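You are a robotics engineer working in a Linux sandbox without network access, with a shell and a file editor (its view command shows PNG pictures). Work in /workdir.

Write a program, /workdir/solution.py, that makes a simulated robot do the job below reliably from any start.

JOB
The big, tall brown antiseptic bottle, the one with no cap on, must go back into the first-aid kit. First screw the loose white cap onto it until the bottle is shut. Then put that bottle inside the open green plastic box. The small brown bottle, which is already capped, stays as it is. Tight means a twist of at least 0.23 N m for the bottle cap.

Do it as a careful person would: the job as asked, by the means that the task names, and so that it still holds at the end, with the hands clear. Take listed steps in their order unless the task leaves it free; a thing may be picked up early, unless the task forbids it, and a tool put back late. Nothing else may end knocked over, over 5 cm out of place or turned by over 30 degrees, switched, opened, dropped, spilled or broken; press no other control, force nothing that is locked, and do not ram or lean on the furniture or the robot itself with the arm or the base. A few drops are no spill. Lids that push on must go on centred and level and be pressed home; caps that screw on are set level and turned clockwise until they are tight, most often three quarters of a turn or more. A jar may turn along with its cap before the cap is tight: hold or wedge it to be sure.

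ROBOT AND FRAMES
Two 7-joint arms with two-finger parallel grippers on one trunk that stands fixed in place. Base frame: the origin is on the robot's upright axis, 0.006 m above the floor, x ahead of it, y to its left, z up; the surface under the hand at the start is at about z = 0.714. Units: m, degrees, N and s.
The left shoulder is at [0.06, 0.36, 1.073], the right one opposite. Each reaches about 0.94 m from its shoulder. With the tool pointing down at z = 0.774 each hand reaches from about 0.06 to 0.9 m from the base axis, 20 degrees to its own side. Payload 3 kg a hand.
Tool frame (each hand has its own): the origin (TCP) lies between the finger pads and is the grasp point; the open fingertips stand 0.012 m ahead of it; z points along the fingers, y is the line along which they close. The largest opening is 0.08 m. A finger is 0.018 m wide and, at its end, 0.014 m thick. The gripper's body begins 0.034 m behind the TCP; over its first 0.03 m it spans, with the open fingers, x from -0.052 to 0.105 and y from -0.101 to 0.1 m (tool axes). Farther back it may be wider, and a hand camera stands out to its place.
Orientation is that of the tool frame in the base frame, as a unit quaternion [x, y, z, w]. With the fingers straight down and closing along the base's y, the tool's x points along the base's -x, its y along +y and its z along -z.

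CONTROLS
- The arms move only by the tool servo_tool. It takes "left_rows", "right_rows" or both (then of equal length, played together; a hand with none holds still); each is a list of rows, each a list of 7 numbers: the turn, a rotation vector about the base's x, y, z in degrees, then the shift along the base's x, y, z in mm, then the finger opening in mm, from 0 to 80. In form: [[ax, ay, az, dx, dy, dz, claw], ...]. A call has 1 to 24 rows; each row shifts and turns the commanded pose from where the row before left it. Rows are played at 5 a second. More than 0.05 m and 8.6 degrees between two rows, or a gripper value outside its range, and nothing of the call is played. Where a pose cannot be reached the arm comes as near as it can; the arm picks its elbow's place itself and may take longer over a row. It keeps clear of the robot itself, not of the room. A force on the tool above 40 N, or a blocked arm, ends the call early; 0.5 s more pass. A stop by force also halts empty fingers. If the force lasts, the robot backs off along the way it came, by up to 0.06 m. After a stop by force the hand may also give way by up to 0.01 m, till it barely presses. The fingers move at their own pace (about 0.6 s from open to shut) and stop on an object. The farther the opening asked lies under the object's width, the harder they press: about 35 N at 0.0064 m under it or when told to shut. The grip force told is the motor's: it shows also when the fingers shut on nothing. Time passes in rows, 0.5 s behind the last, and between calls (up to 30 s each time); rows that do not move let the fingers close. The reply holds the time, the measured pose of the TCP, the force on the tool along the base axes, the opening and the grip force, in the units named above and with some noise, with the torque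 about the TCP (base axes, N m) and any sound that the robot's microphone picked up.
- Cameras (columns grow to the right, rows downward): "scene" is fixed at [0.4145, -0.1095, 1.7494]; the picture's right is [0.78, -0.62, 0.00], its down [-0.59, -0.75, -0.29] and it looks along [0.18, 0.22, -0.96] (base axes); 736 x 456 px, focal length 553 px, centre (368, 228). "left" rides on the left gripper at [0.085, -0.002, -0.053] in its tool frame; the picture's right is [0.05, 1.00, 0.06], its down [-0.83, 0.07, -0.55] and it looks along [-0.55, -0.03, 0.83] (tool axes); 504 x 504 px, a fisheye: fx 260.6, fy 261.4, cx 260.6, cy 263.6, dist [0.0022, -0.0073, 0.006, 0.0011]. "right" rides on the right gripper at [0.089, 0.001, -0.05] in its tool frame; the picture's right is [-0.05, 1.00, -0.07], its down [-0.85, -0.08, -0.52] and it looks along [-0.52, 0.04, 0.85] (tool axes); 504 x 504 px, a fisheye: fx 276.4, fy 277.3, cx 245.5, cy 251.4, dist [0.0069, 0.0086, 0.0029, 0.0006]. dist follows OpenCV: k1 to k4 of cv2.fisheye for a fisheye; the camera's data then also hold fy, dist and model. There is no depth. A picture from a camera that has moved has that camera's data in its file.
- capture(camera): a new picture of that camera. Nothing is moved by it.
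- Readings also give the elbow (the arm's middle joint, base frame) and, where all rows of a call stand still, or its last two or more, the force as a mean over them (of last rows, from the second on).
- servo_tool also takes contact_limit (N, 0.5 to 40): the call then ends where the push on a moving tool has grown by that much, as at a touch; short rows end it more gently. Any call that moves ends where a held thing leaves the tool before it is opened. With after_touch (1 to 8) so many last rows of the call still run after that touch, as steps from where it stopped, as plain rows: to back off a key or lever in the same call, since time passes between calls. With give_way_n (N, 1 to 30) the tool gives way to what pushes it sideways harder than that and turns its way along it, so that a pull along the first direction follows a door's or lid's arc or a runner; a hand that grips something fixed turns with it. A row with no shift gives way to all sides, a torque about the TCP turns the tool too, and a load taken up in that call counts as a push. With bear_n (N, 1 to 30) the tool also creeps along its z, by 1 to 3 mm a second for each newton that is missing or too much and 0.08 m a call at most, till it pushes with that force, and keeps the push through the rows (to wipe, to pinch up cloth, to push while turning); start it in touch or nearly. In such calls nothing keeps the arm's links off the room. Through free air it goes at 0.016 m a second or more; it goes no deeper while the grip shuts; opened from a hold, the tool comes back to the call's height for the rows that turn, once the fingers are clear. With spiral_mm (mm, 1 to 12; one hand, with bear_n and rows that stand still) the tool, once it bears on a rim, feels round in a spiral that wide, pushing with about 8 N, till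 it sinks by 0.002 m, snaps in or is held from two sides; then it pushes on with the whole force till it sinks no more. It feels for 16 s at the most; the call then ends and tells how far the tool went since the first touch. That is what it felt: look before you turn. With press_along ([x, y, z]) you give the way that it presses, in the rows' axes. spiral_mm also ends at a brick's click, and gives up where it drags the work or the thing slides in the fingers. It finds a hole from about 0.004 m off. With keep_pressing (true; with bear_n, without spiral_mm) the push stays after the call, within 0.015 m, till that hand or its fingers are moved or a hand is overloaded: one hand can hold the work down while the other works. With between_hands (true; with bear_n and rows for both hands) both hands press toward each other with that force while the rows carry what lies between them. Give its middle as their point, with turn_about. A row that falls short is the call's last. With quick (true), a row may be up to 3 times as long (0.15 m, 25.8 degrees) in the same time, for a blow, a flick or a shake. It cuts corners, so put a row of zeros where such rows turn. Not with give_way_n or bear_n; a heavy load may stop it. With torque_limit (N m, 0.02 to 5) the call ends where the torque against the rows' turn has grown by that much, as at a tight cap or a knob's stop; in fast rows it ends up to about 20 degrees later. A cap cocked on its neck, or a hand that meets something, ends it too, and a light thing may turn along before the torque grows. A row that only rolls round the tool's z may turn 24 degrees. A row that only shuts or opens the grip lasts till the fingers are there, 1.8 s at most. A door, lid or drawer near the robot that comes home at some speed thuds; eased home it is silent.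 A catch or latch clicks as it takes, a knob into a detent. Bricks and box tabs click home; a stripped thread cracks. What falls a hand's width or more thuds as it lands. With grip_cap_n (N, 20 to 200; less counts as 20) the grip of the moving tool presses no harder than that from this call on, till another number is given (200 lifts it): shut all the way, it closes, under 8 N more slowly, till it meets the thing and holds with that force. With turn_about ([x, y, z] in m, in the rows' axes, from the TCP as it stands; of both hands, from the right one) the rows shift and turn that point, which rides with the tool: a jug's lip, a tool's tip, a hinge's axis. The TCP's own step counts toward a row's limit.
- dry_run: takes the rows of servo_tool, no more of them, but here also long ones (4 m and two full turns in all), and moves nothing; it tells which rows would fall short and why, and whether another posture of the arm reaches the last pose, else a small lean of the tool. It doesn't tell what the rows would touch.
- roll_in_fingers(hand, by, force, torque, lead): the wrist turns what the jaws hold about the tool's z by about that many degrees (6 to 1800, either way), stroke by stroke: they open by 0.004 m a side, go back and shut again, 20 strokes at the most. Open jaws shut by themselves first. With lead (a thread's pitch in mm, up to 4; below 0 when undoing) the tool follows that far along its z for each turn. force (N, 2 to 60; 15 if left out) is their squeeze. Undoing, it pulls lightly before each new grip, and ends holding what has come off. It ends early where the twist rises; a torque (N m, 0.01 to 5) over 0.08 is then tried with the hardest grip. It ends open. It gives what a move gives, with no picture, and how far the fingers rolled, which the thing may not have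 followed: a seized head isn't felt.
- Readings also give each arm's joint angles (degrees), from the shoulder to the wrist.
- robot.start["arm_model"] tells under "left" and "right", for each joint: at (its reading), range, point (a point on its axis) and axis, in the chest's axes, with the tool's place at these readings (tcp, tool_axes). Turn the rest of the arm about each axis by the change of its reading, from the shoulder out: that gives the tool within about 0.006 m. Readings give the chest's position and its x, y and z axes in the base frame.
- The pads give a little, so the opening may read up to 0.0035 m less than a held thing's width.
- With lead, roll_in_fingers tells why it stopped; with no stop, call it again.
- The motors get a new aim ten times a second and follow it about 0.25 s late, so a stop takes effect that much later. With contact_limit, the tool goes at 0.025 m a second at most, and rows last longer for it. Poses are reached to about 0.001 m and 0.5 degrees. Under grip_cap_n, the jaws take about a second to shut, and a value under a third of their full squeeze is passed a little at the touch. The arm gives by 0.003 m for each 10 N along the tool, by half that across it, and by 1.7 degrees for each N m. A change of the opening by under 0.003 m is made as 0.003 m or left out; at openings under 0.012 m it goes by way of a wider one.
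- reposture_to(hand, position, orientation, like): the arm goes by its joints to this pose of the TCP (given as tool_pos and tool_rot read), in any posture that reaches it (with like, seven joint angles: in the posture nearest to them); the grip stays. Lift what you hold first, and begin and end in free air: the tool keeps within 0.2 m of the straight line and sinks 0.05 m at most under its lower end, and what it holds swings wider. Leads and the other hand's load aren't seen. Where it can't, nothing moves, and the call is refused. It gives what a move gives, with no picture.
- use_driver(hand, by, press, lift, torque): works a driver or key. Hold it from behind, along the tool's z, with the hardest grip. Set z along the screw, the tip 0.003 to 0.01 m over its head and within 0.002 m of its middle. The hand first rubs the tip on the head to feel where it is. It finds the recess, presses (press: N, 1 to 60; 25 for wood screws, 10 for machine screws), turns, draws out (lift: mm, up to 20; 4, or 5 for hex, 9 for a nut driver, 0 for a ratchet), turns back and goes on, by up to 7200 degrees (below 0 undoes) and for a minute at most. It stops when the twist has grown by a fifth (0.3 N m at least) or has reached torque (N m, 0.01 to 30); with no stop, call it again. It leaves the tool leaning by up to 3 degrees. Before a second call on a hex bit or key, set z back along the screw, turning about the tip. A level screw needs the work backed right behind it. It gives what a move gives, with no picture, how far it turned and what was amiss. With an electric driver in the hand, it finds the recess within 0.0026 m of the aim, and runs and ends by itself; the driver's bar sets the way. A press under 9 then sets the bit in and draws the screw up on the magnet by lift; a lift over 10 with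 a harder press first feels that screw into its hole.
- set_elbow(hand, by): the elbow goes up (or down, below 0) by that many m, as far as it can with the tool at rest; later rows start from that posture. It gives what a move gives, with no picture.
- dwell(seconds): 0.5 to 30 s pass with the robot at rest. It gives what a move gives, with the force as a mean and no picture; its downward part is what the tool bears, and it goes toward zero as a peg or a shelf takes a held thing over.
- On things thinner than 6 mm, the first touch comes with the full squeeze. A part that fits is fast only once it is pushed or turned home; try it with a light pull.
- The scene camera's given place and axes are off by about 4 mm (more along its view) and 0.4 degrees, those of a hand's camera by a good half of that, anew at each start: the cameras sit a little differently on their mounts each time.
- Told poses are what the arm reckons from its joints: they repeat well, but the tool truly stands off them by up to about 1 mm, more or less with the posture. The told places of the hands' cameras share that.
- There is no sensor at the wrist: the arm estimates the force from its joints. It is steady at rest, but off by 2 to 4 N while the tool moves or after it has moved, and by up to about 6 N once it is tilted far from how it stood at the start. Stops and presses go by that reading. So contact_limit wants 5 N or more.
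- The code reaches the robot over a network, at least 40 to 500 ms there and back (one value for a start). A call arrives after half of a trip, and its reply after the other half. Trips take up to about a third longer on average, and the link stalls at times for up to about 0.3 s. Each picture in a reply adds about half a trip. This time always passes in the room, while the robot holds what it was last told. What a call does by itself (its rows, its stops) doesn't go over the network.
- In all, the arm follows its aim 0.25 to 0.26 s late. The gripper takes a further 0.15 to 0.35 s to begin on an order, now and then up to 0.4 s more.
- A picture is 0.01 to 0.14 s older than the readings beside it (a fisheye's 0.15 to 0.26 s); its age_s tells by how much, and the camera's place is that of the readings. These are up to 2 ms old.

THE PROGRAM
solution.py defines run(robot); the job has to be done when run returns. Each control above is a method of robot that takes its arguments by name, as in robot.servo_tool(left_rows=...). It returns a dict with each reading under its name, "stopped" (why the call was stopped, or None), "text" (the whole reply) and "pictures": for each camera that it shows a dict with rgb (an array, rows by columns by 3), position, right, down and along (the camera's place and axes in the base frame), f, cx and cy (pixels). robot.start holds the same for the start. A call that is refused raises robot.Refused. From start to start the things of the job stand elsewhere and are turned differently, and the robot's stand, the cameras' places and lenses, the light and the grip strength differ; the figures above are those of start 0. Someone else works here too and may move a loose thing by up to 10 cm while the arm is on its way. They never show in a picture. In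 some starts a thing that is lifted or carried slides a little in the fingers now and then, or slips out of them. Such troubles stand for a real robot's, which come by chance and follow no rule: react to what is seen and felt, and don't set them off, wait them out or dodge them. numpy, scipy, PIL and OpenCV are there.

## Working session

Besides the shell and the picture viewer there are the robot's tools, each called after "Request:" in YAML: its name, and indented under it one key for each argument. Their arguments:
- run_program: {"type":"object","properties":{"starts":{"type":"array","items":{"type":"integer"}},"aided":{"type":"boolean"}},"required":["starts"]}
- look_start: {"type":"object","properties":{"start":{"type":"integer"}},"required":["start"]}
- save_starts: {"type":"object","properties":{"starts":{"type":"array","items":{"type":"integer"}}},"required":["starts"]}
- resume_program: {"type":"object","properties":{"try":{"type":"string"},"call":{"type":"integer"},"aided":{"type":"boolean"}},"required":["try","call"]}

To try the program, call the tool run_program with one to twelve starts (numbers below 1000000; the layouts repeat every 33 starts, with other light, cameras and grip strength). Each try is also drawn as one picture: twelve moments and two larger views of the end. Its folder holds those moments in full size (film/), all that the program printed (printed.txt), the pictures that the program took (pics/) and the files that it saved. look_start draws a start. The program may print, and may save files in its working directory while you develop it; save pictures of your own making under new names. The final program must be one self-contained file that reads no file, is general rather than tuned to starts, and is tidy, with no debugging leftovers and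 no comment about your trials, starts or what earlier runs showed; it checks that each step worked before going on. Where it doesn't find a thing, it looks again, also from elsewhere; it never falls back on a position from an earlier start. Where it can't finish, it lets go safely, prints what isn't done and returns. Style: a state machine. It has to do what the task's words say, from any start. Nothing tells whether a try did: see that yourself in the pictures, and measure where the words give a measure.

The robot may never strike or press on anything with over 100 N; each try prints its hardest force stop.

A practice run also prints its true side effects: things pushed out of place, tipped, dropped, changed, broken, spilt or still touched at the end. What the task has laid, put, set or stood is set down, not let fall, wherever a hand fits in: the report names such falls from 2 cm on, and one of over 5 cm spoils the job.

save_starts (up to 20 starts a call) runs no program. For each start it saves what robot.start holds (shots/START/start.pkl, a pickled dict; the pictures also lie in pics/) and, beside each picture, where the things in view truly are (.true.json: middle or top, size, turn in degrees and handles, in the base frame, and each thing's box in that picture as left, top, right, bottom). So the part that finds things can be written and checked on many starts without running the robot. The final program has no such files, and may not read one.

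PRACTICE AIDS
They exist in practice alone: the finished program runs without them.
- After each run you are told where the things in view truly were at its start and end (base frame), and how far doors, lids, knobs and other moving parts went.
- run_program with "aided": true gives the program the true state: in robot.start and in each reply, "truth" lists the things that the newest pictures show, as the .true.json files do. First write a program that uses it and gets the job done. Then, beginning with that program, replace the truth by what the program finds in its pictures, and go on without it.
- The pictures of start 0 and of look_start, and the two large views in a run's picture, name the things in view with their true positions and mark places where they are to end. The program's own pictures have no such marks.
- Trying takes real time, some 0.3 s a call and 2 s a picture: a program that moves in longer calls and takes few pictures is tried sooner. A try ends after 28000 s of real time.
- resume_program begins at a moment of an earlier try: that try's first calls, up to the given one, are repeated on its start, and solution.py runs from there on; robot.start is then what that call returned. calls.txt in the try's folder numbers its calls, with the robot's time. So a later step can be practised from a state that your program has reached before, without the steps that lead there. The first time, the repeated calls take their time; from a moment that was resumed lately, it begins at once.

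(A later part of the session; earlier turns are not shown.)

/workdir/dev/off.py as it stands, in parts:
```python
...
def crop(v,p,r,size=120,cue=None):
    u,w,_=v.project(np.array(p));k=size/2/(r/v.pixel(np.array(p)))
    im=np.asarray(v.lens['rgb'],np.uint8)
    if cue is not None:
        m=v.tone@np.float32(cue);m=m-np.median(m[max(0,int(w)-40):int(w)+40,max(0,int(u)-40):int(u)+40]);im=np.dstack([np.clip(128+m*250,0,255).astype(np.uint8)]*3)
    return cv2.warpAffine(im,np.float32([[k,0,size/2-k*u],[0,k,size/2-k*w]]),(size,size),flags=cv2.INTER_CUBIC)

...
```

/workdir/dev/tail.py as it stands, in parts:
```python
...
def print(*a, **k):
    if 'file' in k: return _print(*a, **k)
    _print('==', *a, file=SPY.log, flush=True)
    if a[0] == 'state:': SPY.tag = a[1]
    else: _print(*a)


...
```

Request:
run_program:
  starts: [5012,5013,5014,5015,5016,5017,5018,5019,5020,5021,5022]

```text
start 5012: the program ran to its end; ended at 308 s after 214 calls; force stops 0; side effects: none; picture: runs/062_start5012/film.png
truly, at the start (base frame, m): antiseptic bottle middle [0.45, -0.289, 0.795], turned 113.0 degrees; first-aid box middle [0.847, -0.026, 0.766], turned -92.0 degrees; bottle cap middle [0.596, 0.026, 0.74], turned -106.0 degrees; tablet strip middle [0.738, 0.095, 0.732], turned 2.0 degrees; bottle cap middle [0.767, 0.021, 0.744], turned -2.0 degrees; antiseptic bottle middle [0.765, -0.022, 0.745], turned -2.0 degrees; short tablet strip middle [0.788, 0.034, 0.748], turned 88.0 degrees; plaster pack middle [0.704, -0.137, 0.734], turned -121.0 degrees; tablet strip middle [0.712, -0.143, 0.742], turned -121.0 degrees; tape spool middle [0.798, 0.116, 0.741], turned 88.0 degrees; cut tablet strip middle [0.799, 0.006, 0.735],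 turned -92.0 degrees; cotton wool wad middle [0.814, 0.066, 0.738]
truly, at the end (base frame, m): antiseptic bottle middle [0.855, 0.009, 0.798], turned -4.0 degrees; first-aid box middle [0.847, -0.026, 0.766], turned -92.0 degrees
state: prepare
state: find_box
state: find_table
state: plan
state: find_cap
state: plan
state: find_bottle
state: plan
state: choose_spots
state: plan
state: stand_bottle
state: check_bottle
state: plan
state: hold_bottle
state: measure_mouth
state: pick_cap
state: seat_cap
state: check_seat
state: screw_cap
The cap took a twist of 0.37 N m.
state: check_shut
state: choose_berth
state: pick_bottle
state: stow_bottle
state: check_stowed
state: finish
Done: the bottle is shut and in the box.

start 5013: the program ran to its end; ended at 557 s after 388 calls; force stops 0; side effects: none; picture: runs/062_start5013/film.png
truly, at the start (base frame, m): antiseptic bottle middle [0.283, -0.009, 0.796], turned -52.0 degrees; first-aid box middle [0.77, 0.06, 0.767], turned -87.0 degrees; bottle cap middle [0.51, 0.096, 0.74], turned -103.0 degrees; tablet strip middle [0.62, 0.164, 0.732], turned 18.0 degrees; tablet strip middle [0.622, -0.084, 0.743], turned -135.0 degrees; tape spool middle [0.709, 0.196, 0.743], turned -87.0 degrees; plaster pack middle [0.615, -0.076, 0.735], turned -135.0 degrees; bottle cap middle [0.686, 0.099, 0.745], turned 3.0 degrees; short tablet strip middle [0.705, 0.114, 0.748], turned 93.0 degrees; eye drop carton middle [0.749, 0.192, 0.746], turned -89.0 degrees; cotton wool wad middle [0.729, 0.148, 0.738]; antiseptic bottle middle [0.688, 0.056, 0.745], turned 3.0 degrees
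truly, at the end (base frame, m): antiseptic bottle middle [0.774, 0.094, 0.799], turned -177.0 degrees; first-aid box middle [0.77, 0.06, 0.767], turned -87.0 degrees; bottle cap middle [0.774, 0.094, 0.858], turned 170.0 degrees; tablet strip middle [0.62, 0.164, 0.732], turned 18.0 degrees; tape spool middle [0.709, 0.196, 0.743], turned -87.0 degrees; eye drop carton middle [0.749, 0.192, 0.746], turned -89.0 degrees; short tablet strip middle [0.705, 0.114, 0.748], turned 93.0 degrees; bottle cap middle [0.686, 0.099, 0.745], turned 3.0 degrees; cotton wool wad middle [0.729, 0.148, 0.738]
state: prepare
state: find_box
state: find_table
state: plan
state: find_cap
state: plan
state: find_bottle
state: plan
state: choose_spots
state: plan
state: stand_bottle
state: check_bottle
state: plan
state: hold_bottle
state: measure_mouth
state: pick_cap
state: seat_cap
state: check_seat
state: screw_cap
The cap took a twist of 0.43 N m.
state: check_shut
state: choose_berth
state: pick_bottle
state: stow_bottle
The load has slipped out of the left hand.
state: check_bottle
state: plan
state: find_bottle
state: plan
state: fetch_bottle
The load has slipped out of the left hand.
state: find_bottle
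state: plan
state: fetch_bottle
state: find_bottle
state: plan
state: raise_bottle
state: check_bottle
state: plan
state: stand_bottle
state: check_bottle
state: plan
state: choose_berth
state: pick_bottle
state: stow_bottle
state: check_stowed
state: finish
Done: the bottle is shut and in the box.

start 5014: the program ran to its end; ended at 291 s after 205 calls; force stops 0; side effects: none; picture: runs/062_start5014/film.png
truly, at the start (base frame, m): antiseptic bottle middle [0.454, -0.034, 0.786], turned -107.0 degrees; first-aid box middle [0.766, 0.092, 0.757], turned -88.0 degrees; bottle cap middle [0.503, 0.122, 0.73], turned -113.0 degrees; tablet strip middle [0.657, -0.071, 0.733], turned -121.0 degrees; plaster pack middle [0.648, -0.064, 0.725], turned -121.0 degrees; tablet strip middle [0.648, 0.204, 0.722], turned 6.0 degrees; bottle cap middle [0.682, 0.132, 0.735], turned 2.0 degrees; tube cap middle [0.75, -0.078, 0.73], turned 8.0 degrees; tape spool middle [0.707, 0.229, 0.732], turned -88.0 degrees; short tablet strip middle [0.702, 0.147, 0.737], turned 91.0 degrees; antiseptic bottle middle [0.684, 0.089, 0.735], turned 2.0 degrees; cotton wool wad middle [0.726, 0.18, 0.728]; ointment tube middle [0.746, -0.042, 0.725], turned 8.0 degrees; eye drop carton middle [0.747, 0.224, 0.735], turned -90.0 degrees; cut tablet strip middle [0.715, 0.12, 0.725], turned -88.0 degrees
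truly, at the end (base frame, m): antiseptic bottle middle [0.771, 0.127, 0.789], turned -180.0 degrees; first-aid box middle [0.766, 0.092, 0.757], turned -88.0 degrees; bottle cap middle [0.771, 0.127, 0.848], turned 158.0 degrees; tablet strip middle [0.648, 0.204, 0.722], turned 6.0 degrees; tape spool middle [0.707, 0.229, 0.732], turned -88.0 degrees; eye drop carton middle [0.747, 0.224, 0.735], turned -90.0 degrees; short tablet strip middle [0.702, 0.147, 0.737], turned 91.0 degrees; bottle cap middle [0.682, 0.132, 0.735], turned 2.0 degrees; cotton wool wad middle [0.726, 0.18, 0.728]
state: prepare
state: find_box
state: find_table
state: plan
state: find_cap
state: plan
state: find_bottle
state: plan
state: choose_spots
state: plan
state: stand_bottle
state: check_bottle
state: plan
state: hold_bottle
state: measure_mouth
state: pick_cap
state: seat_cap
state: check_seat
state: screw_cap
The cap took a twist of 0.38 N m.
state: check_shut
state: choose_berth
state: pick_bottle
state: stow_bottle
state: check_stowed
state: finish
Done: the bottle is shut and in the box.

start 5015: the program ran to its end; ended at 341 s after 216 calls; force stops 0; side effects: none; picture: runs/062_start5015/film.png
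truly, at the start (base frame, m): antiseptic bottle middle [0.329, -0.032, 0.794], turned -130.0 degrees; first-aid box middle [0.824, 0.116, 0.765], turned -88.0 degrees; tablet strip middle [0.714, -0.062, 0.741], turned -65.0 degrees; plaster pack middle [0.705, -0.065, 0.733], turned -66.0 degrees; tube cap middle [0.81, -0.056, 0.739], turned 8.0 degrees; ointment tube middle [0.805, -0.017, 0.734], turned 8.0 degrees; crepe bandage middle [0.856, -0.006, 0.75]; antiseptic bottle middle [0.742, 0.114, 0.744], turned 2.0 degrees; tablet strip middle [0.707, 0.229, 0.731], turned 6.0 degrees; bottle cap middle [0.567, 0.142, 0.739], turned -115.0 degrees; medicine spoon middle [0.796, 0.063, 0.735], turned -87.0 degrees; tape spool middle [0.766, 0.254, 0.741], turned -88.0 degrees
truly, at the end (base frame, m): antiseptic bottle middle [0.829, 0.15, 0.797], turned 179.0 degrees; first-aid box middle [0.824, 0.116, 0.765], turned -88.0 degrees; bottle cap middle [0.829, 0.15, 0.856], turned 152.0 degrees; tablet strip middle [0.707, 0.229, 0.731], turned 6.0 degrees; tape spool middle [0.766, 0.254, 0.741], turned -88.0 degrees; bottle cap middle [0.741, 0.157, 0.743], turned 2.0 degrees; short tablet strip middle [0.761, 0.172, 0.747], turned 91.0 degrees
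state: prepare
state: find_box
state: find_table
state: plan
state: find_cap
state: plan
state: find_bottle
state: plan
state: choose_spots
state: plan
state: stand_bottle
state: check_bottle
state: plan
state: hold_bottle
state: measure_mouth
state: pick_cap
state: seat_cap
state: check_seat
state: screw_cap
The cap took a twist of 0.32 N m.
state: check_shut
state: choose_berth
state: pick_bottle
state: stow_bottle
state: check_stowed
state: finish
Done: the bottle is shut and in the box.

start 5016: the program ran to its end; ended at 314 s after 208 calls; force stops 0; side effects: none; picture: runs/062_start5016/film.png
truly, at the start (base frame, m): antiseptic bottle middle [0.471, 0.049, 0.78], turned 180.0 degrees; first-aid box middle [0.862, 0.1, 0.751], turned -89.0 degrees; tablet strip middle [0.732, -0.057, 0.727], turned -90.0 degrees; plaster pack middle [0.722, -0.056, 0.719], turned -90.0 degrees; bottle cap middle [0.594, 0.132, 0.724], turned -101.0 degrees
truly, at the end (base frame, m): antiseptic bottle middle [0.87, 0.133, 0.783], turned -2.0 degrees; first-aid box middle [0.862, 0.1, 0.751], turned -89.0 degrees; tablet strip middle [0.714, 0.216, 0.716], turned 5.0 degrees; bottle cap middle [0.87, 0.133, 0.842], turned 167.0 degrees
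state: prepare
state: find_box
state: find_table
state: plan
state: find_cap
state: plan
state: find_bottle
state: plan
state: choose_spots
state: plan
state: stand_bottle
state: check_bottle
state: plan
state: hold_bottle
state: measure_mouth
state: pick_cap
state: seat_cap
state: check_seat
state: screw_cap
The cap took a twist of 0.40 N m.
state: check_shut
state: choose_berth
state: pick_bottle
state: stow_bottle
state: check_stowed
state: finish
Done: the bottle is shut and in the box.

start 5017: the program ran to its end; ended at 671 s after 472 calls; force stops 0; side effects: none; picture: runs/062_start5017/film.png
truly, at the start (base frame, m): antiseptic bottle middle [0.613, 0.268, 0.783], turned -161.0 degrees; first-aid box middle [0.84, 0.183, 0.754], turned -83.0 degrees; bottle cap middle [0.555, 0.194, 0.727], turned -91.0 degrees; tablet strip middle [0.774, 0.002, 0.73], turned -74.0 degrees; plaster pack middle [0.764, 0.0, 0.722], turned -75.0 degrees; antiseptic bottle middle [0.759, 0.174, 0.732], turned 7.0 degrees; tube cap middle [0.841, 0.012, 0.727], turned 13.0 degrees; ointment tube middle [0.833, 0.048, 0.722], turned 13.0 degrees; bottle cap middle [0.753, 0.216, 0.732], turned 7.0 degrees; medicine spoon middle [0.817, 0.128, 0.723], turned -81.0 degrees; short tablet strip middle [0.772, 0.233, 0.735], turned 97.0 degrees; cut tablet strip middle [0.787, 0.206, 0.722], turned -83.0 degrees; vitamin strip middle [0.82, 0.167, 0.722], turned -82.0 degrees; crepe bandage middle [0.883, 0.064, 0.738]; empty foil wrapper middle [0.847, 0.153, 0.726], its own corners [[0.814, 0.155, 0.725], [0.827, 0.127, 0.726], [0.88, 0.15, 0.725], [0.867, 0.179, 0.724]], 100% lying open; tablet strip middle [0.713, 0.285, 0.719], turned 11.0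 degrees
truly, at the end (base frame, m): antiseptic bottle middle [0.854, 0.227, 0.786], turned -173.0 degrees; first-aid box middle [0.853, 0.194, 0.754], turned -83.0 degrees; bottle cap middle [0.854, 0.227, 0.845], turned 103.0 degrees; tablet strip middle [0.713, 0.285, 0.719], turned 11.0 degrees; tape spool middle [0.77, 0.315, 0.729], turned -83.0 degrees; bottle cap middle [0.766, 0.227, 0.732], turned 7.0 degrees; short tablet strip middle [0.784, 0.243, 0.735], turned 97.0 degrees
state: prepare
state: find_box
state: find_table
state: plan
state: find_cap
state: plan
state: find_bottle
state: plan
state: choose_spots
state: plan
state: stand_bottle
The load has slipped out of the left hand.
state: check_bottle
state: plan
state: stand_bottle
state: check_bottle
state: plan
state: hold_bottle
state: measure_mouth
state: pick_cap
state: seat_cap
The load has slipped out of the left hand.
state: check_cap
state: plan
state: find_cap
state: plan
state: clear_cap
state: fetch_cap
state: check_cap
state: plan
state: clear_cap
state: tip_cap
The load has slipped out of the left hand.
state: check_cap
state: plan
state: clear_cap
state: fetch_cap
state: check_cap
state: plan
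state: clear_cap
state: fetch_cap
state: check_cap
state: plan
state: clear_cap
state: tip_cap
state: check_cap
state: plan
state: hold_bottle
state: measure_mouth
state: pick_cap
state: seat_cap
state: check_seat
state: screw_cap
The cap took a twist of 0.33 N m.
state: check_shut
state: choose_berth
state: pick_bottle
state: stow_bottle
The load has slipped out of the left hand.
state: check_bottle
state: plan
state: choose_berth
state: pick_bottle
state: stow_bottle
state: check_stowed
state: finish
Done: the bottle is shut and in the box.

start 5018: the program ran to its end; ended at 298 s after 212 calls; force stops 0; side effects: none; picture: runs/062_start5018/film.png
truly, at the start (base frame, m): antiseptic bottle middle [0.464, -0.092, 0.792], turned -167.0 degrees; first-aid box middle [0.775, 0.028, 0.763], turned -90.0 degrees; bottle cap middle [0.499, 0.063, 0.736], turned -46.0 degrees; tablet strip middle [0.663, 0.146, 0.729], turned 3.0 degrees; bottle cap middle [0.694, 0.072, 0.741], turned 0.0 degrees; tape spool middle [0.723, 0.168, 0.74], turned -91.0 degrees; short tablet strip middle [0.714, 0.086, 0.744], turned 89.0 degrees; antiseptic bottle middle [0.694, 0.029, 0.741], turned 0.0 degrees; cotton wool wad middle [0.74, 0.119, 0.735]; eye drop carton middle [0.763, 0.161, 0.74], turned -93.0 degrees; cut tablet strip middle [0.726, 0.058, 0.731], turned -90.0 degrees; tablet strip middle [0.646, -0.119, 0.739], turned -79.0 degrees; plaster pack middle [0.636, -0.12, 0.731], turned -79.0 degrees; vitamin strip middle [0.753, 0.015, 0.732], turned -90.0 degrees; medicine spoon middle [0.745, -0.024, 0.732], turned -89.0 degrees; empty foil wrapper middle [0.778, -0.003, 0.735], its own corners [[0.746, 0.004, 0.735], [0.755, -0.026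, 0.735], [0.81, -0.01, 0.734], [0.802, 0.02, 0.734]], 100% lying open
truly, at the end (base frame, m): antiseptic bottle middle [0.781, 0.063, 0.795], turned 178.0 degrees; first-aid box middle [0.776, 0.028, 0.763], turned -90.0 degrees; bottle cap middle [0.781, 0.063, 0.854], turned -137.0 degrees; tablet strip middle [0.663, 0.146, 0.729], turned 3.0 degrees; tape spool middle [0.723, 0.168, 0.74], turned -91.0 degrees
state: prepare
state: find_box
state: find_table
state: plan
state: find_cap
state: plan
state: find_bottle
state: plan
state: choose_spots
state: plan
state: stand_bottle
state: check_bottle
state: plan
state: hold_bottle
state: measure_mouth
state: pick_cap
state: seat_cap
state: check_seat
state: screw_cap
The cap took a twist of 0.36 N m.
state: check_shut
state: choose_berth
state: pick_bottle
state: stow_bottle
state: check_stowed
state: finish
Done: the bottle is shut and in the box.

start 5019: the program ran to its end; ended at 335 s after 231 calls; force stops 0; side effects: none; picture: runs/062_start5019/film.png
truly, at the start (base frame, m): antiseptic bottle middle [0.573, -0.061, 0.795], turned 99.0 degrees; first-aid box middle [0.82, 0.015, 0.766], turned -85.0 degrees; tablet strip middle [0.748, -0.184, 0.742], turned -128.0 degrees; plaster pack middle [0.74, -0.177, 0.735], turned -128.0 degrees; bottle cap middle [0.555, 0.044, 0.74], turned -31.0 degrees; tablet strip middle [0.696, 0.121, 0.732], turned 9.0 degrees; tape spool middle [0.754, 0.149, 0.743], turned -85.0 degrees; bottle cap middle [0.734, 0.051, 0.745], turned 6.0 degrees; short tablet strip middle [0.754, 0.067, 0.748], turned 95.0 degrees; tube cap middle [0.815, -0.155, 0.74], turned 11.0 degrees; eye drop carton middle [0.794, 0.146, 0.744],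 turned -87.0 degrees; cotton wool wad middle [0.774, 0.1, 0.739]; ointment tube middle [0.808, -0.119, 0.735], turned 11.0 degrees; antiseptic bottle middle [0.739, 0.008, 0.745], turned 6.0 degrees; cut tablet strip middle [0.768, 0.04, 0.735], turned -84.0 degrees
truly, at the end (base frame, m): antiseptic bottle middle [0.824, 0.05, 0.798], turned 4.0 degrees; first-aid box middle [0.82, 0.015, 0.766], turned -85.0 degrees; bottle cap middle [0.824, 0.05, 0.857], turned -118.0 degrees; tablet strip middle [0.696, 0.121, 0.732], turned 9.0 degrees
state: prepare
state: find_box
state: find_table
state: plan
state: find_cap
state: plan
state: find_bottle
state: plan
state: choose_spots
state: plan
state: stand_bottle
The load has slipped out of the right hand.
state: check_bottle
state: plan
state: stand_bottle
state: check_bottle
state: plan
state: hold_bottle
state: measure_mouth
state: pick_cap
state: seat_cap
state: check_seat
state: screw_cap
The cap took a twist of 0.59 N m.
state: check_shut
state: choose_berth
state: pick_bottle
state: stow_bottle
state: check_stowed
state: finish
Done: the bottle is shut and in the box.

start 5020: the program ran to its end; ended at 306 s after 215 calls; force stops 0; side effects: none; picture: runs/062_start5020/film.png
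truly, at the start (base frame, m): antiseptic bottle middle [0.714, -0.168, 0.777], turned -14.0 degrees; first-aid box middle [0.841, 0.097, 0.748], turned -94.0 degrees; bottle cap middle [0.57, 0.163, 0.721], turned -44.0 degrees; tablet strip middle [0.737, 0.222, 0.713], turned -1.0 degrees; tablet strip middle [0.729, -0.032, 0.724], turned -82.0 degrees; plaster pack middle [0.718, -0.033, 0.716], turned -82.0 degrees; bottle cap middle [0.763, 0.147, 0.726], turned -4.0 degrees; short tablet strip middle [0.785, 0.159, 0.729], turned 85.0 degrees; antiseptic bottle middle [0.76, 0.104, 0.726], turned -4.0 degrees; tube cap middle [0.808, -0.072, 0.721], turned 1.0 degrees; tape spool middle [0.799, 0.24, 0.725], turned -95.0 degrees; cotton wool wad middle [0.81, 0.188, 0.721]; ointment tube middle [0.807, -0.034, 0.716], turned 1.0 degrees; cut tablet strip middle [0.794, 0.13, 0.716], turned -94.0 degrees; eye drop carton middle [0.838, 0.23, 0.726], turned -97.0 degrees; crepe bandage middle [0.86, -0.028, 0.733]
truly, at the end (base frame, m): antiseptic bottle middle [0.85, 0.13, 0.78], turned 174.0 degrees; first-aid box middle [0.841, 0.097, 0.748], turned -94.0 degrees; bottle cap middle [0.85, 0.13, 0.839], turned -140.0 degrees; tablet strip middle [0.737, 0.222, 0.713], turned -1.0 degrees
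state: prepare
state: find_box
state: find_table
state: plan
state: find_cap
state: plan
state: find_bottle
state: plan
state: choose_spots
state: plan
state: stand_bottle
state: check_bottle
state: plan
state: hold_bottle
state: measure_mouth
state: pick_cap
state: seat_cap
state: check_seat
state: screw_cap
The cap took a twist of 0.38 N m.
state: check_shut
state: choose_berth
state: pick_bottle
state: stow_bottle
state: check_stowed
state: finish
Done: the bottle is shut and in the box.

start 5021: the program ran to its end; ended at 338 s after 240 calls; force stops 0; side effects: none; picture: runs/062_start5021/film.png
truly, at the start (base frame, m): antiseptic bottle middle [0.455, 0.11, 0.782], turned 8.0 degrees; first-aid box middle [0.795, 0.06, 0.753], turned -87.0 degrees; tablet strip middle [0.665, -0.075, 0.729], turned -146.0 degrees; plaster pack middle [0.66, -0.067, 0.721], turned -146.0 degrees; tube cap middle [0.784, -0.113, 0.726], turned 9.0 degrees; ointment tube middle [0.778, -0.074, 0.721], turned 9.0 degrees; tablet strip middle [0.661, 0.167, 0.718], turned 8.0 degrees; bottle cap middle [0.535, 0.078, 0.726], turned -43.0 degrees; crepe bandage middle [0.83, -0.062, 0.737]; antiseptic bottle middle [0.714, 0.056, 0.731], turned 3.0 degrees; medicine spoon middle [0.768, 0.006, 0.722], turned -86.0 degrees; tape spool middle [0.735, 0.196, 0.728], turned -87.0 degrees; empty foil wrapper middle [0.8, 0.029, 0.725], its own corners [[0.768, 0.034, 0.724], [0.778, 0.005, 0.725], [0.833, 0.024, 0.724], [0.822, 0.053, 0.723]], 100% lying open; vitamin strip middle [0.774, 0.045, 0.721], turned -86.0 degrees; bottle cap middle [0.711, 0.099, 0.731], turned 3.0 degrees; eye drop carton middle [0.775, 0.192, 0.732], turned -89.0 degrees
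truly, at the end (base frame, m): antiseptic bottle middle [0.802, 0.094, 0.785], turned 3.0 degrees; first-aid box middle [0.795, 0.06, 0.753], turned -87.0 degrees; bottle cap middle [0.802, 0.094, 0.844], turned -126.0 degrees; tablet strip middle [0.661, 0.167, 0.718], turned 8.0 degrees; tape spool middle [0.735, 0.196, 0.728], turned -87.0 degrees
state: prepare
state: find_box
state: find_table
state: plan
state: find_cap
state: plan
state: find_bottle
state: plan
state: choose_spots
state: plan
state: stand_bottle
state: check_bottle
state: plan
state: hold_bottle
state: measure_mouth
state: pick_cap
state: seat_cap
state: check_seat
state: screw_cap
The cap took a twist of 0.38 N m.
state: check_shut
state: choose_berth
state: pick_bottle
state: stow_bottle
The load has slipped out of the left hand.
state: check_bottle
state: plan
state: choose_berth
state: pick_bottle
state: stow_bottle
state: check_stowed
state: finish
Done: the bottle is shut and in the box.

start 5022: the program ran to its end; ended at 311 s after 210 calls; force stops 0; side effects: none; picture: runs/062_start5022/film.png
truly, at the start (base frame, m): antiseptic bottle middle [0.532, -0.199, 0.792], turned 12.0 degrees; first-aid box middle [0.854, 0.116, 0.763], turned -88.0 degrees; bottle cap middle [0.582, 0.135, 0.736], turned -42.0 degrees; tablet strip middle [0.698, 0.214, 0.728], turned -144.0 degrees; bottle cap middle [0.77, 0.156, 0.741], turned 3.0 degrees; antiseptic bottle middle [0.772, 0.113, 0.741], turned 3.0 degrees; short tablet strip middle [0.79, 0.171, 0.744], turned 92.0 degrees; tape spool middle [0.795, 0.253, 0.739], turned -88.0 degrees; cut tablet strip middle [0.803, 0.143, 0.731], turned -87.0 degrees; cotton wool wad middle [0.814, 0.204, 0.734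]; tablet strip middle [0.727, -0.029, 0.739], turned -93.0 degrees; plaster pack middle [0.717, -0.027, 0.731], turned -93.0 degrees; eye drop carton middle [0.835, 0.248, 0.742], turned -90.0 degrees; vitamin strip middle [0.832, 0.101, 0.732], turned -87.0 degrees; medicine spoon middle [0.826, 0.062, 0.732], turned -86.0 degrees; empty foil wrapper middle [0.858, 0.085, 0.735], its own corners [[0.826, 0.09, 0.735], [0.836, 0.061, 0.735], [0.891, 0.079, 0.734], [0.88, 0.109, 0.734]], 100% lying open
truly, at the end (base frame, m): antiseptic bottle middle [0.858, 0.149, 0.795], turned 2.0 degrees; first-aid box middle [0.854, 0.116, 0.763], turned -88.0 degrees; tablet strip middle [0.698, 0.214, 0.728], turned -144.0 degrees; bottle cap middle [0.858, 0.149, 0.854], turned -132.0 degrees
state: prepare
state: find_box
state: find_table
state: plan
state: find_cap
state: plan
state: find_bottle
state: plan
state: choose_spots
state: plan
state: stand_bottle
state: check_bottle
state: plan
state: hold_bottle
state: measure_mouth
state: pick_cap
state: seat_cap
state: check_seat
state: screw_cap
The cap took a twist of 0.49 N m.
state: check_shut
state: choose_berth
state: pick_bottle
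state: stow_bottle
state: check_stowed
state: finish
Done: the bottle is shut and in the box.
```

Request:
run_program:
  starts: [5023,5024,5025,5026,5027,5028,5029,5030,5031,5032]

```text
start 5023: the program ran to its end; ended at 324 s after 222 calls; force stops 0; side effects: none; picture: runs/063_start5023/film.png
truly, at the start (base frame, m): antiseptic bottle middle [0.452, -0.258, 0.786], turned -56.0 degrees; first-aid box middle [0.811, 0.039, 0.757], turned -87.0 degrees; tape spool middle [0.752, 0.176, 0.732], turned 92.0 degrees; tablet strip middle [0.693, 0.15, 0.722], turned 6.0 degrees; short tablet strip middle [0.747, 0.094, 0.738], turned 92.0 degrees; bottle cap middle [0.727, 0.079, 0.735], turned 3.0 degrees; eye drop carton middle [0.792, 0.171, 0.734], turned -90.0 degrees; cotton wool wad middle [0.771, 0.126, 0.728]; antiseptic bottle middle [0.729, 0.036, 0.735], turned 3.0 degrees; cut tablet strip middle [0.76, 0.066, 0.725], turned -87.0 degrees; bottle cap middle [0.529, 0.075, 0.73], turned -47.0 degrees; cotton bud pouch middle [0.867, 0.168, 0.727]; vitamin strip middle [0.789, 0.024, 0.725], turned -87.0 degrees; empty foil wrapper middle [0.816, 0.008, 0.729], its own corners [[0.783, 0.013, 0.729], [0.794, -0.016, 0.729], [0.848, 0.003, 0.728], [0.838, 0.032, 0.728]], 100% lying open; medicine spoon middle [0.783, -0.015, 0.726], turned -86.0 degrees; tablet strip middle [0.671, -0.076, 0.733], turned -107.0 degrees
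truly, at the end (base frame, m): antiseptic bottle middle [0.815, 0.072, 0.789], turned 180.0 degrees; first-aid box middle [0.811, 0.039, 0.757], turned -87.0 degrees; bottle cap middle [0.815, 0.072, 0.848], turned -136.0 degrees; tablet strip middle [0.693, 0.15, 0.722], turned 6.0 degrees
state: prepare
state: find_box
state: find_table
state: plan
state: find_cap
state: plan
state: find_bottle
state: plan
state: choose_spots
state: plan
state: stand_bottle
state: check_bottle
state: plan
state: hold_bottle
state: measure_mouth
state: pick_cap
state: seat_cap
state: check_seat
state: screw_cap
The cap took a twist of 0.38 N m.
state: check_shut
state: choose_berth
state: pick_bottle
state: stow_bottle
state: check_stowed
state: finish
Done: the bottle is shut and in the box.

start 5024: the program ran to its end; ended at 343 s after 210 calls; force stops 0; side effects: none; picture: runs/063_start5024/film.png
truly, at the start (base frame, m): antiseptic bottle middle [0.41, 0.013, 0.779], turned -161.0 degrees; first-aid box middle [0.797, 0.121, 0.75], turned -83.0 degrees; bottle cap middle [0.524, 0.12, 0.724], turned -102.0 degrees; tablet strip middle [0.671, 0.223, 0.716], turned 11.0 degrees; tablet strip middle [0.69, -0.061, 0.727], turned -53.0 degrees; plaster pack middle [0.682, -0.066, 0.719], turned -53.0 degrees; tape spool middle [0.727, 0.253, 0.726], turned -83.0 degrees; bottle cap middle [0.71, 0.154, 0.728], turned 7.0 degrees; short tablet strip middle [0.729, 0.171, 0.731], turned 96.0 degrees; cotton wool wad middle [0.749, 0.205, 0.723]; eye drop carton middle [0.768, 0.251, 0.729], turned -86.0 degrees; antiseptic bottle middle [0.716, 0.112, 0.729], turned 7.0 degrees; cut tablet strip middle [0.744, 0.144, 0.719], turned -83.0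 degrees; tube cap middle [0.797, -0.052, 0.724], turned 13.0 degrees; ointment tube middle [0.789, -0.014, 0.719], turned 13.0 degrees; vitamin strip middle [0.776, 0.105, 0.719], turned -82.0 degrees
truly, at the end (base frame, m): antiseptic bottle middle [0.799, 0.156, 0.782], turned -175.0 degrees; first-aid box middle [0.797, 0.121, 0.75], turned -83.0 degrees; bottle cap middle [0.799, 0.156, 0.841], turned 173.0 degrees; tablet strip middle [0.671, 0.223, 0.716], turned 11.0 degrees; tape spool middle [0.727, 0.253, 0.726], turned -83.0 degrees; bottle cap middle [0.711, 0.154, 0.728], turned 7.0 degrees; short tablet strip middle [0.729, 0.171, 0.731], turned 96.0 degrees; eye drop carton middle [0.768, 0.251, 0.729], turned -86.0 degrees; cotton wool wad middle [0.749, 0.205, 0.723]
state: prepare
state: find_box
state: find_table
state: plan
state: find_cap
state: plan
state: find_bottle
state: plan
state: choose_spots
state: plan
state: stand_bottle
state: check_bottle
state: plan
state: hold_bottle
state: measure_mouth
state: pick_cap
state: seat_cap
state: check_seat
state: screw_cap
The cap took a twist of 0.44 N m.
state: check_shut
state: choose_berth
state: pick_bottle
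state: stow_bottle
state: check_stowed
state: finish
Done: the bottle is shut and in the box.

start 5025: the program ran to its end; ended at 360 s after 211 calls; force stops 0; side effects: none; picture: runs/063_start5025/film.png
truly, at the start (base frame, m): antiseptic bottle middle [0.384, -0.036, 0.785], turned -1.0 degrees; first-aid box middle [0.836, -0.025, 0.756], turned -95.0 degrees; bottle cap middle [0.586, 0.041, 0.73], turned -102.0 degrees; tablet strip middle [0.733, 0.101, 0.722], turned -1.0 degrees; tape spool middle [0.794, 0.118, 0.732], turned -95.0 degrees; bottle cap middle [0.758, 0.026, 0.735], turned -5.0 degrees; short tablet strip middle [0.779, 0.038, 0.737], turned 85.0 degrees; eye drop carton middle [0.833, 0.109, 0.734], turned -97.0 degrees; cotton wool wad middle [0.804, 0.061, 0.728]; tablet strip middle [0.694, -0.149, 0.732], turned -63.0 degrees; plaster pack middle [0.685, -0.153, 0.725], turned -63.0 degrees; antiseptic bottle middle [0.754, -0.017, 0.735], turned -5.0 degrees; cut tablet strip middle [0.789, 0.009, 0.725], turned -95.0 degrees
truly, at the end (base frame, m): antiseptic bottle middle [0.843, 0.01, 0.788], turned 173.0 degrees; first-aid box middle [0.836, -0.025, 0.756], turned -95.0 degrees
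state: prepare
state: find_box
state: find_table
state: plan
state: find_cap
state: plan
state: find_bottle
state: plan
state: choose_spots
state: plan
state: stand_bottle
state: check_bottle
state: plan
state: hold_bottle
state: measure_mouth
state: pick_cap
state: seat_cap
state: check_seat
state: screw_cap
The cap took a twist of 0.36 N m.
state: check_shut
state: choose_berth
state: pick_bottle
state: stow_bottle
state: check_stowed
state: finish
Done: the bottle is shut and in the box.

start 5026: the program ran to its end; ended at 499 s after 298 calls; force stops 0; side effects: none; picture: runs/063_start5026/film.png
truly, at the start (base frame, m): antiseptic bottle middle [0.457, -0.269, 0.794], turned -124.0 degrees; first-aid box middle [0.825, 0.01, 0.765], turned -95.0 degrees; bottle cap middle [0.554, 0.079, 0.739], turned -138.0 degrees; tablet strip middle [0.721, 0.136, 0.731], turned -1.0 degrees; bottle cap middle [0.747, 0.06, 0.744], turned -4.0 degrees; antiseptic bottle middle [0.743, 0.017, 0.744], turned -4.0 degrees; short tablet strip middle [0.768, 0.073, 0.747], turned 85.0 degrees; tablet strip middle [0.695, -0.141, 0.742], turned -41.0 degrees; plaster pack middle [0.688, -0.148, 0.734], turned -42.0 degrees; tape spool middle [0.783, 0.153, 0.741], turned -95.0 degrees; cut tablet strip middle [0.778, 0.044, 0.734], turned -94.0 degrees; cotton wool wad middle [0.794, 0.101, 0.738]; eye drop carton middle [0.822, 0.144, 0.742], turned -97.0 degrees; vitamin strip middle [0.801, -0.002, 0.734], turned -94.0 degrees; tube cap middle [0.791, -0.159, 0.739], turned 1.0 degrees; medicine spoon middle [0.79, -0.039, 0.735], turned -93.0 degrees
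truly, at the end (base frame, m): antiseptic bottle middle [0.832, 0.044, 0.797], turned 175.0 degrees; first-aid box middle [0.825, 0.01, 0.765], turned -95.0 degrees
state: prepare
state: find_box
state: find_table
state: plan
state: find_cap
state: plan
state: find_bottle
state: plan
state: choose_spots
state: plan
state: stand_bottle
state: check_bottle
state: plan
state: hold_bottle
state: measure_mouth
state: pick_cap
state: seat_cap
state: check_seat
state: screw_cap
The cap took a twist of 0.46 N m.
state: check_shut
state: choose_berth
state: pick_bottle
state: stow_bottle
The load has slipped out of the left hand.
state: check_bottle
state: plan
state: choose_berth
state: pick_bottle
state: stow_bottle
The load has slipped out of the left hand.
state: check_bottle
state: plan
state: stand_bottle
state: check_bottle
state: plan
state: choose_berth
state: pick_bottle
state: stow_bottle
state: check_stowed
state: finish
Done: the bottle is shut and in the box.

start 5027: the program ran to its end; ended at 320 s after 232 calls; force stops 0; side effects: none; picture: runs/063_start5027/film.png
truly, at the start (base frame, m): antiseptic bottle middle [0.372, -0.224, 0.781], turned 17.0 degrees; first-aid box middle [0.775, 0.074, 0.752], turned -89.0 degrees; short tablet strip middle [0.713, 0.132, 0.734], turned 90.0 degrees; bottle cap middle [0.693, 0.117, 0.731], turned 1.0 degrees; tape spool middle [0.721, 0.213, 0.728], turned -90.0 degrees; tablet strip middle [0.661, 0.19, 0.718], turned 4.0 degrees; eye drop carton middle [0.76, 0.207, 0.731], turned -92.0 degrees; cotton wool wad middle [0.737, 0.159, 0.724]; antiseptic bottle middle [0.693, 0.074, 0.731], turned 1.0 degrees; cut tablet strip middle [0.726, 0.103, 0.721], turned -89.0 degrees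; bottle cap middle [0.512, 0.128, 0.726], turned -93.0 degrees; vitamin strip middle [0.753, 0.06, 0.721], turned -89.0 degrees; cotton bud pouch middle [0.836, 0.201, 0.723]; empty foil wrapper middle [0.779, 0.043, 0.724], its own corners [[0.746, 0.049, 0.724], [0.755, 0.02, 0.725], [0.811, 0.037, 0.724], [0.802, 0.066, 0.723]], 100% lying open; medicine spoon middle [0.745, 0.022, 0.722], turned -88.0 degrees; antacid strip middle [0.835, 0.054, 0.721], turned -79.0 degrees
truly, at the end (base frame, m): antiseptic bottle middle [0.781, 0.109, 0.784], turned -1.0 degrees; first-aid box middle [0.775, 0.074, 0.752], turned -89.0 degrees; bottle cap middle [0.781, 0.109, 0.843], turned 177.0 degrees; tablet strip middle [0.661, 0.19, 0.718], turned 4.0 degrees; tape spool middle [0.721, 0.213, 0.728], turned -90.0 degrees; eye drop carton middle [0.76, 0.207, 0.731], turned -92.0 degrees; short tablet strip middle [0.713, 0.132, 0.734], turned 90.0 degrees; bottle cap middle [0.693, 0.117, 0.731], turned 1.0 degrees
state: prepare
state: find_box
state: find_table
state: plan
state: find_cap
state: plan
state: find_bottle
state: plan
state: choose_spots
state: plan
state: stand_bottle
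The load has slipped out of the right hand.
state: check_bottle
state: plan
state: stand_bottle
state: check_bottle
state: plan
state: hold_bottle
state: measure_mouth
state: pick_cap
state: seat_cap
state: check_seat
state: screw_cap
The cap took a twist of 0.33 N m.
state: check_shut
state: choose_berth
state: pick_bottle
state: stow_bottle
state: check_stowed
state: finish
Done: the bottle is shut and in the box.

start 5028: the program ran to its end; ended at 345 s after 217 calls; force stops 0; side effects: none; picture: runs/063_start5028/film.png
truly, at the start (base frame, m): antiseptic bottle middle [0.411, -0.164, 0.785], turned 131.0 degrees; first-aid box middle [0.835, 0.087, 0.756], turned -87.0 degrees; bottle cap middle [0.555, 0.115, 0.729], turned -42.0 degrees; tablet strip middle [0.717, 0.199, 0.721], turned 6.0 degrees; tablet strip middle [0.708, -0.037, 0.731], turned -107.0 degrees; plaster pack middle [0.699, -0.033, 0.724], turned -107.0 degrees; tape spool middle [0.776, 0.224, 0.731], turned -88.0 degrees; bottle cap middle [0.751, 0.127, 0.734], turned 3.0 degrees; short tablet strip middle [0.771, 0.142, 0.737], turned 92.0 degrees; cotton wool wad middle [0.794, 0.174, 0.728]; antiseptic bottle middle [0.753, 0.084, 0.734], turned 3.0 degrees; tube cap middle [0.822, -0.086, 0.729], turned 8.0 degrees; eye drop carton middle [0.816, 0.219, 0.733], turned -90.0 degrees; cut tablet strip middle [0.784, 0.115, 0.724], turned -87.0 degrees; ointment tube middle [0.817, -0.047, 0.724], turned 8.0 degrees; vitamin strip middle [0.813, 0.073, 0.725], turned -87.0 degrees
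truly, at the end (base frame, m): antiseptic bottle middle [0.84, 0.122, 0.788], turned 0.0 degrees; first-aid box middle [0.835, 0.087, 0.756], turned -87.0 degrees; bottle cap middle [0.84, 0.122, 0.847], turned -131.0 degrees; tablet strip middle [0.717, 0.199, 0.721], turned 6.0 degrees
state: prepare
state: find_box
state: find_table
state: plan
state: find_cap
state: plan
state: find_bottle
state: plan
state: choose_spots
state: plan
state: stand_bottle
state: check_bottle
state: plan
state: hold_bottle
state: measure_mouth
state: pick_cap
state: seat_cap
state: check_seat
state: screw_cap
The cap took a twist of 0.35 N m.
state: check_shut
state: choose_berth
state: pick_bottle
state: stow_bottle
state: check_stowed
state: finish
Done: the bottle is shut and in the box.

start 5029: the program ran to its end; ended at 318 s after 233 calls; force stops 1, the hardest at 44 N; side effects: none; picture: runs/063_start5029/film.png
truly, at the start (base frame, m): antiseptic bottle middle [0.533, -0.229, 0.795], turned -157.0 degrees; first-aid box middle [0.842, 0.02, 0.766], turned -93.0 degrees; bottle cap middle [0.569, 0.066, 0.739], turned -65.0 degrees; tablet strip middle [0.728, 0.147, 0.731], turned 3.0 degrees; bottle cap middle [0.762, 0.067, 0.744], turned -3.0 degrees; tape spool middle [0.795, 0.162, 0.742], turned -93.0 degrees; short tablet strip middle [0.783, 0.08, 0.746], turned 87.0 degrees; antiseptic bottle middle [0.76, 0.024, 0.744], turned -3.0 degrees; cotton wool wad middle [0.809, 0.109, 0.737]; eye drop carton middle [0.834, 0.153, 0.744], turned -95.0 degrees; cut tablet strip middle [0.794, 0.052, 0.734], turned -93.0 degrees; tablet strip middle [0.702, -0.103, 0.742], turned -91.0 degrees; plaster pack middle [0.691, -0.102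, 0.734], turned -91.0 degrees; vitamin strip middle [0.819, 0.007, 0.734], turned -92.0 degrees; medicine spoon middle [0.809, -0.031, 0.735], turned -91.0 degrees; empty foil wrapper middle [0.843, -0.011, 0.738], its own corners [[0.812, -0.003, 0.737], [0.819, -0.033, 0.738], [0.875, -0.019, 0.737], [0.868, 0.011, 0.737]], 100% lying open
truly, at the end (base frame, m): antiseptic bottle middle [0.846, 0.053, 0.798], turned 176.0 degrees; first-aid box middle [0.842, 0.02, 0.766], turned -93.0 degrees; tablet strip middle [0.728, 0.147, 0.731], turned 3.0 degrees
state: prepare
state: find_box
state: find_table
state: plan
state: find_cap
state: plan
state: find_bottle
state: plan
state: choose_spots
state: plan
state: stand_bottle
The load has slipped out of the right hand.
state: check_bottle
state: plan
state: stand_bottle
state: check_bottle
state: plan
state: hold_bottle
state: measure_mouth
state: pick_cap
state: seat_cap
state: check_seat
state: screw_cap
The cap took a twist of 0.45 N m.
state: check_shut
state: choose_berth
state: pick_bottle
state: stow_bottle
state: check_stowed
state: finish
Done: the bottle is shut and in the box.

start 5030: the program ran to its end; ended at 353 s after 204 calls; force stops 0; side effects: none; picture: runs/063_start5030/film.png
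truly, at the start (base frame, m): antiseptic bottle middle [0.489, 0.083, 0.787], turned 76.0 degrees; first-aid box middle [0.833, -0.031, 0.758], turned -94.0 degrees; tablet strip middle [0.716, -0.163, 0.734], turned -108.0 degrees; plaster pack middle [0.706, -0.16, 0.726], turned -108.0 degrees; bottle cap middle [0.567, 0.037, 0.732], turned -36.0 degrees; tube cap middle [0.801, -0.202, 0.732], turned 2.0 degrees; antiseptic bottle middle [0.751, -0.025, 0.737], turned -4.0 degrees; ointment tube middle [0.8, -0.162, 0.727], turned 2.0 degrees; medicine spoon middle [0.799, -0.081, 0.728], turned -92.0 degrees; crepe bandage middle [0.852, -0.156, 0.743]; bottle cap middle [0.754, 0.018, 0.736], turned -4.0 degrees; vitamin strip middle [0.81, -0.043, 0.727], turned -93.0 degrees; short tablet strip middle [0.775, 0.03, 0.739], turned 86.0 degrees; empty foil wrapper middle [0.834, -0.062, 0.73], its own corners [[0.802, -0.054, 0.73], [0.809, -0.084, 0.731], [0.866, -0.071, 0.729], [0.859, -0.041, 0.729]], 100% lying open; cut tablet strip middle [0.785, 0.002, 0.727], turned -94.0 degrees
truly, at the end (base frame, m): antiseptic bottle middle [0.84, 0.002, 0.79], turned -6.0 degrees; first-aid box middle [0.833, -0.031, 0.758], turned -94.0 degrees
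state: prepare
state: find_box
state: find_table
state: plan
state: find_cap
state: plan
state: find_bottle
state: plan
state: choose_spots
state: plan
state: stand_bottle
state: check_bottle
state: plan
state: hold_bottle
state: measure_mouth
state: pick_cap
state: seat_cap
state: check_seat
state: screw_cap
The cap took a twist of 0.47 N m.
state: check_shut
state: choose_berth
state: pick_bottle
state: stow_bottle
state: check_stowed
state: finish
Done: the bottle is shut and in the box.

start 5031: the program ran to its end; ended at 386 s after 265 calls; force stops 0; side effects: none; picture: runs/063_start5031/film.png
truly, at the start (base frame, m): antiseptic bottle middle [0.644, -0.067, 0.778], turned 105.0 degrees; first-aid box middle [0.803, -0.052, 0.749], turned -95.0 degrees; tape spool middle [0.762, 0.092, 0.726], turned -95.0 degrees; tablet strip middle [0.7, 0.074, 0.715], turned -1.0 degrees; eye drop carton middle [0.801, 0.082, 0.727], turned -97.0 degrees; bottle cap middle [0.549, 0.024, 0.723], turned -148.0 degrees; cotton wool wad middle [0.774, 0.037, 0.721]; short tablet strip middle [0.747, 0.011, 0.731], turned 85.0 degrees; bottle cap middle [0.725, -0.001, 0.727], turned -5.0 degrees; tablet strip middle [0.698, -0.2, 0.725], turned -89.0 degrees; plaster pack middle [0.688, -0.2, 0.717], turned -89.0 degrees; tube cap middle [0.768, -0.22, 0.723], turned 1.0 degrees; cotton bud pouch middle [0.875, 0.069, 0.72]; cut tablet strip middle [0.756, -0.018, 0.718], turned -95.0 degrees; ointment tube middle [0.768, -0.182, 0.718], turned 1.0 degrees; antiseptic bottle middle [0.722, -0.044, 0.728], turned -5.0 degrees
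truly, at the end (base frame, m): antiseptic bottle middle [0.812, -0.018, 0.781], turned -6.0 degrees; first-aid box middle [0.803, -0.052, 0.749], turned -95.0 degrees
state: prepare
state: find_box
state: find_table
state: plan
state: find_cap
state: plan
state: find_bottle
state: plan
state: choose_spots
state: plan
state: stand_bottle
state: check_bottle
state: plan
state: hold_bottle
state: measure_mouth
state: pick_cap
state: seat_cap
The load has slipped out of the left hand.
state: check_cap
state: plan
state: hold_bottle
state: measure_mouth
state: pick_cap
state: seat_cap
state: check_seat
state: screw_cap
The cap took a twist of 0.46 N m.
state: check_shut
state: choose_berth
state: pick_bottle
state: stow_bottle
state: check_stowed
state: finish
Done: the bottle is shut and in the box.

start 5032: the program ran to its end; ended at 315 s after 201 calls; force stops 0; side effects: none; picture: runs/063_start5032/film.png
truly, at the start (base frame, m): antiseptic bottle middle [0.426, -0.231, 0.777], turned -33.0 degrees; first-aid box middle [0.815, 0.018, 0.748], turned -92.0 degrees; bottle cap middle [0.564, 0.072, 0.722], turned -41.0 degrees; tablet strip middle [0.706, 0.139, 0.714], turned 1.0 degrees; bottle cap middle [0.735, 0.064, 0.727], turned -2.0 degrees; short tablet strip middle [0.756, 0.078, 0.73], turned 87.0 degrees; tape spool middle [0.767, 0.159, 0.725], turned -93.0 degrees; antiseptic bottle middle [0.733, 0.021, 0.727], turned -2.0 degrees; cotton wool wad middle [0.779, 0.101, 0.72]; eye drop carton middle [0.806, 0.151, 0.727], turned -95.0 degrees; cut tablet strip middle [0.767, 0.049, 0.717], turned -92.0 degrees; tablet strip middle [0.698, -0.121, 0.725], turned -99.0 degrees; plaster pack middle [0.687, -0.118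, 0.717], turned -99.0 degrees; vitamin strip middle [0.792, 0.005, 0.717], turned -92.0 degrees; medicine spoon middle [0.783, -0.033, 0.718], turned -91.0 degrees; empty foil wrapper middle [0.817, -0.013, 0.721], its own corners [[0.785, -0.006, 0.72], [0.793, -0.036, 0.721], [0.849, -0.021, 0.72], [0.841, 0.009, 0.719]], 100% lying open
truly, at the end (base frame, m): antiseptic bottle middle [0.823, 0.052, 0.78], turned 178.0 degrees; first-aid box middle [0.815, 0.018, 0.748], turned -92.0 degrees
state: prepare
state: find_box
state: find_table
state: plan
state: find_cap
state: plan
state: find_bottle
state: plan
state: choose_spots
state: plan
state: stand_bottle
state: check_bottle
state: plan
state: hold_bottle
state: measure_mouth
state: pick_cap
state: seat_cap
state: check_seat
state: screw_cap
The cap took a twist of 0.40 N m.
state: check_shut
state: choose_berth
state: pick_bottle
state: stow_bottle
state: check_stowed
state: finish
Done: the bottle is shut and in the box.
```

```bash
cd /workdir && cmp solution.py runs/063_start5032/solution.py && echo "solution.py is the tried file" && python3 - <<'E'
import glob, re
from PIL import Image, ImageDraw
runs = sorted(glob.glob('runs/062_*') + glob.glob('runs/063_*'))
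S = 260
sheet = Image.new('RGB', (7*S, 3*S))
for i, r in enumerate(runs):
    p = sorted(glob.glob(r + '/pics/*_left.png'), key=lambda s: int(s.split('/')[-1].split('_')[0]))[-1]
    im = Image.open(p).convert('RGB').crop((110, 100, 410, 400)).resize((S, S), Image.LANCZOS)
    ImageDraw.Draw(im).text((4, 4), r[-4:], fill='yellow')
    sheet.paste(im, (i % 7 * S, i // 7 * S))
sheet.save('/tmp/ends063.png')
allr = sorted(glob.glob('runs/056_*')) + runs
T = {r[-4:]: open(r + '/printed.txt').read() for r in allr}
sl = {k: t.count('slipped') for k, t in T.items() if 'slipped' in t}
tw = [float(x) for t in T.values() for x in re.findall(r'twist of ([\d.]+)', t)]
print(len(T), 'tries; slips', sum(sl.values()), 'in', len(sl), sl)
print('twist', min(tw), max(tw), 'toppled', [k for k, t in T.items() if 'raise_bottle' in t])
E
```

```text
solution.py is the tried file
33 tries; slips 24 in 11 {'5000': 2, '5002': 5, '5004': 4, '5013': 2, '5017': 4, '5019': 1, '5021': 1, '5026': 2, '5027': 1, '5029': 1, '5031': 1}
twist 0.32 0.59 toppled ['5000', '5013']
```

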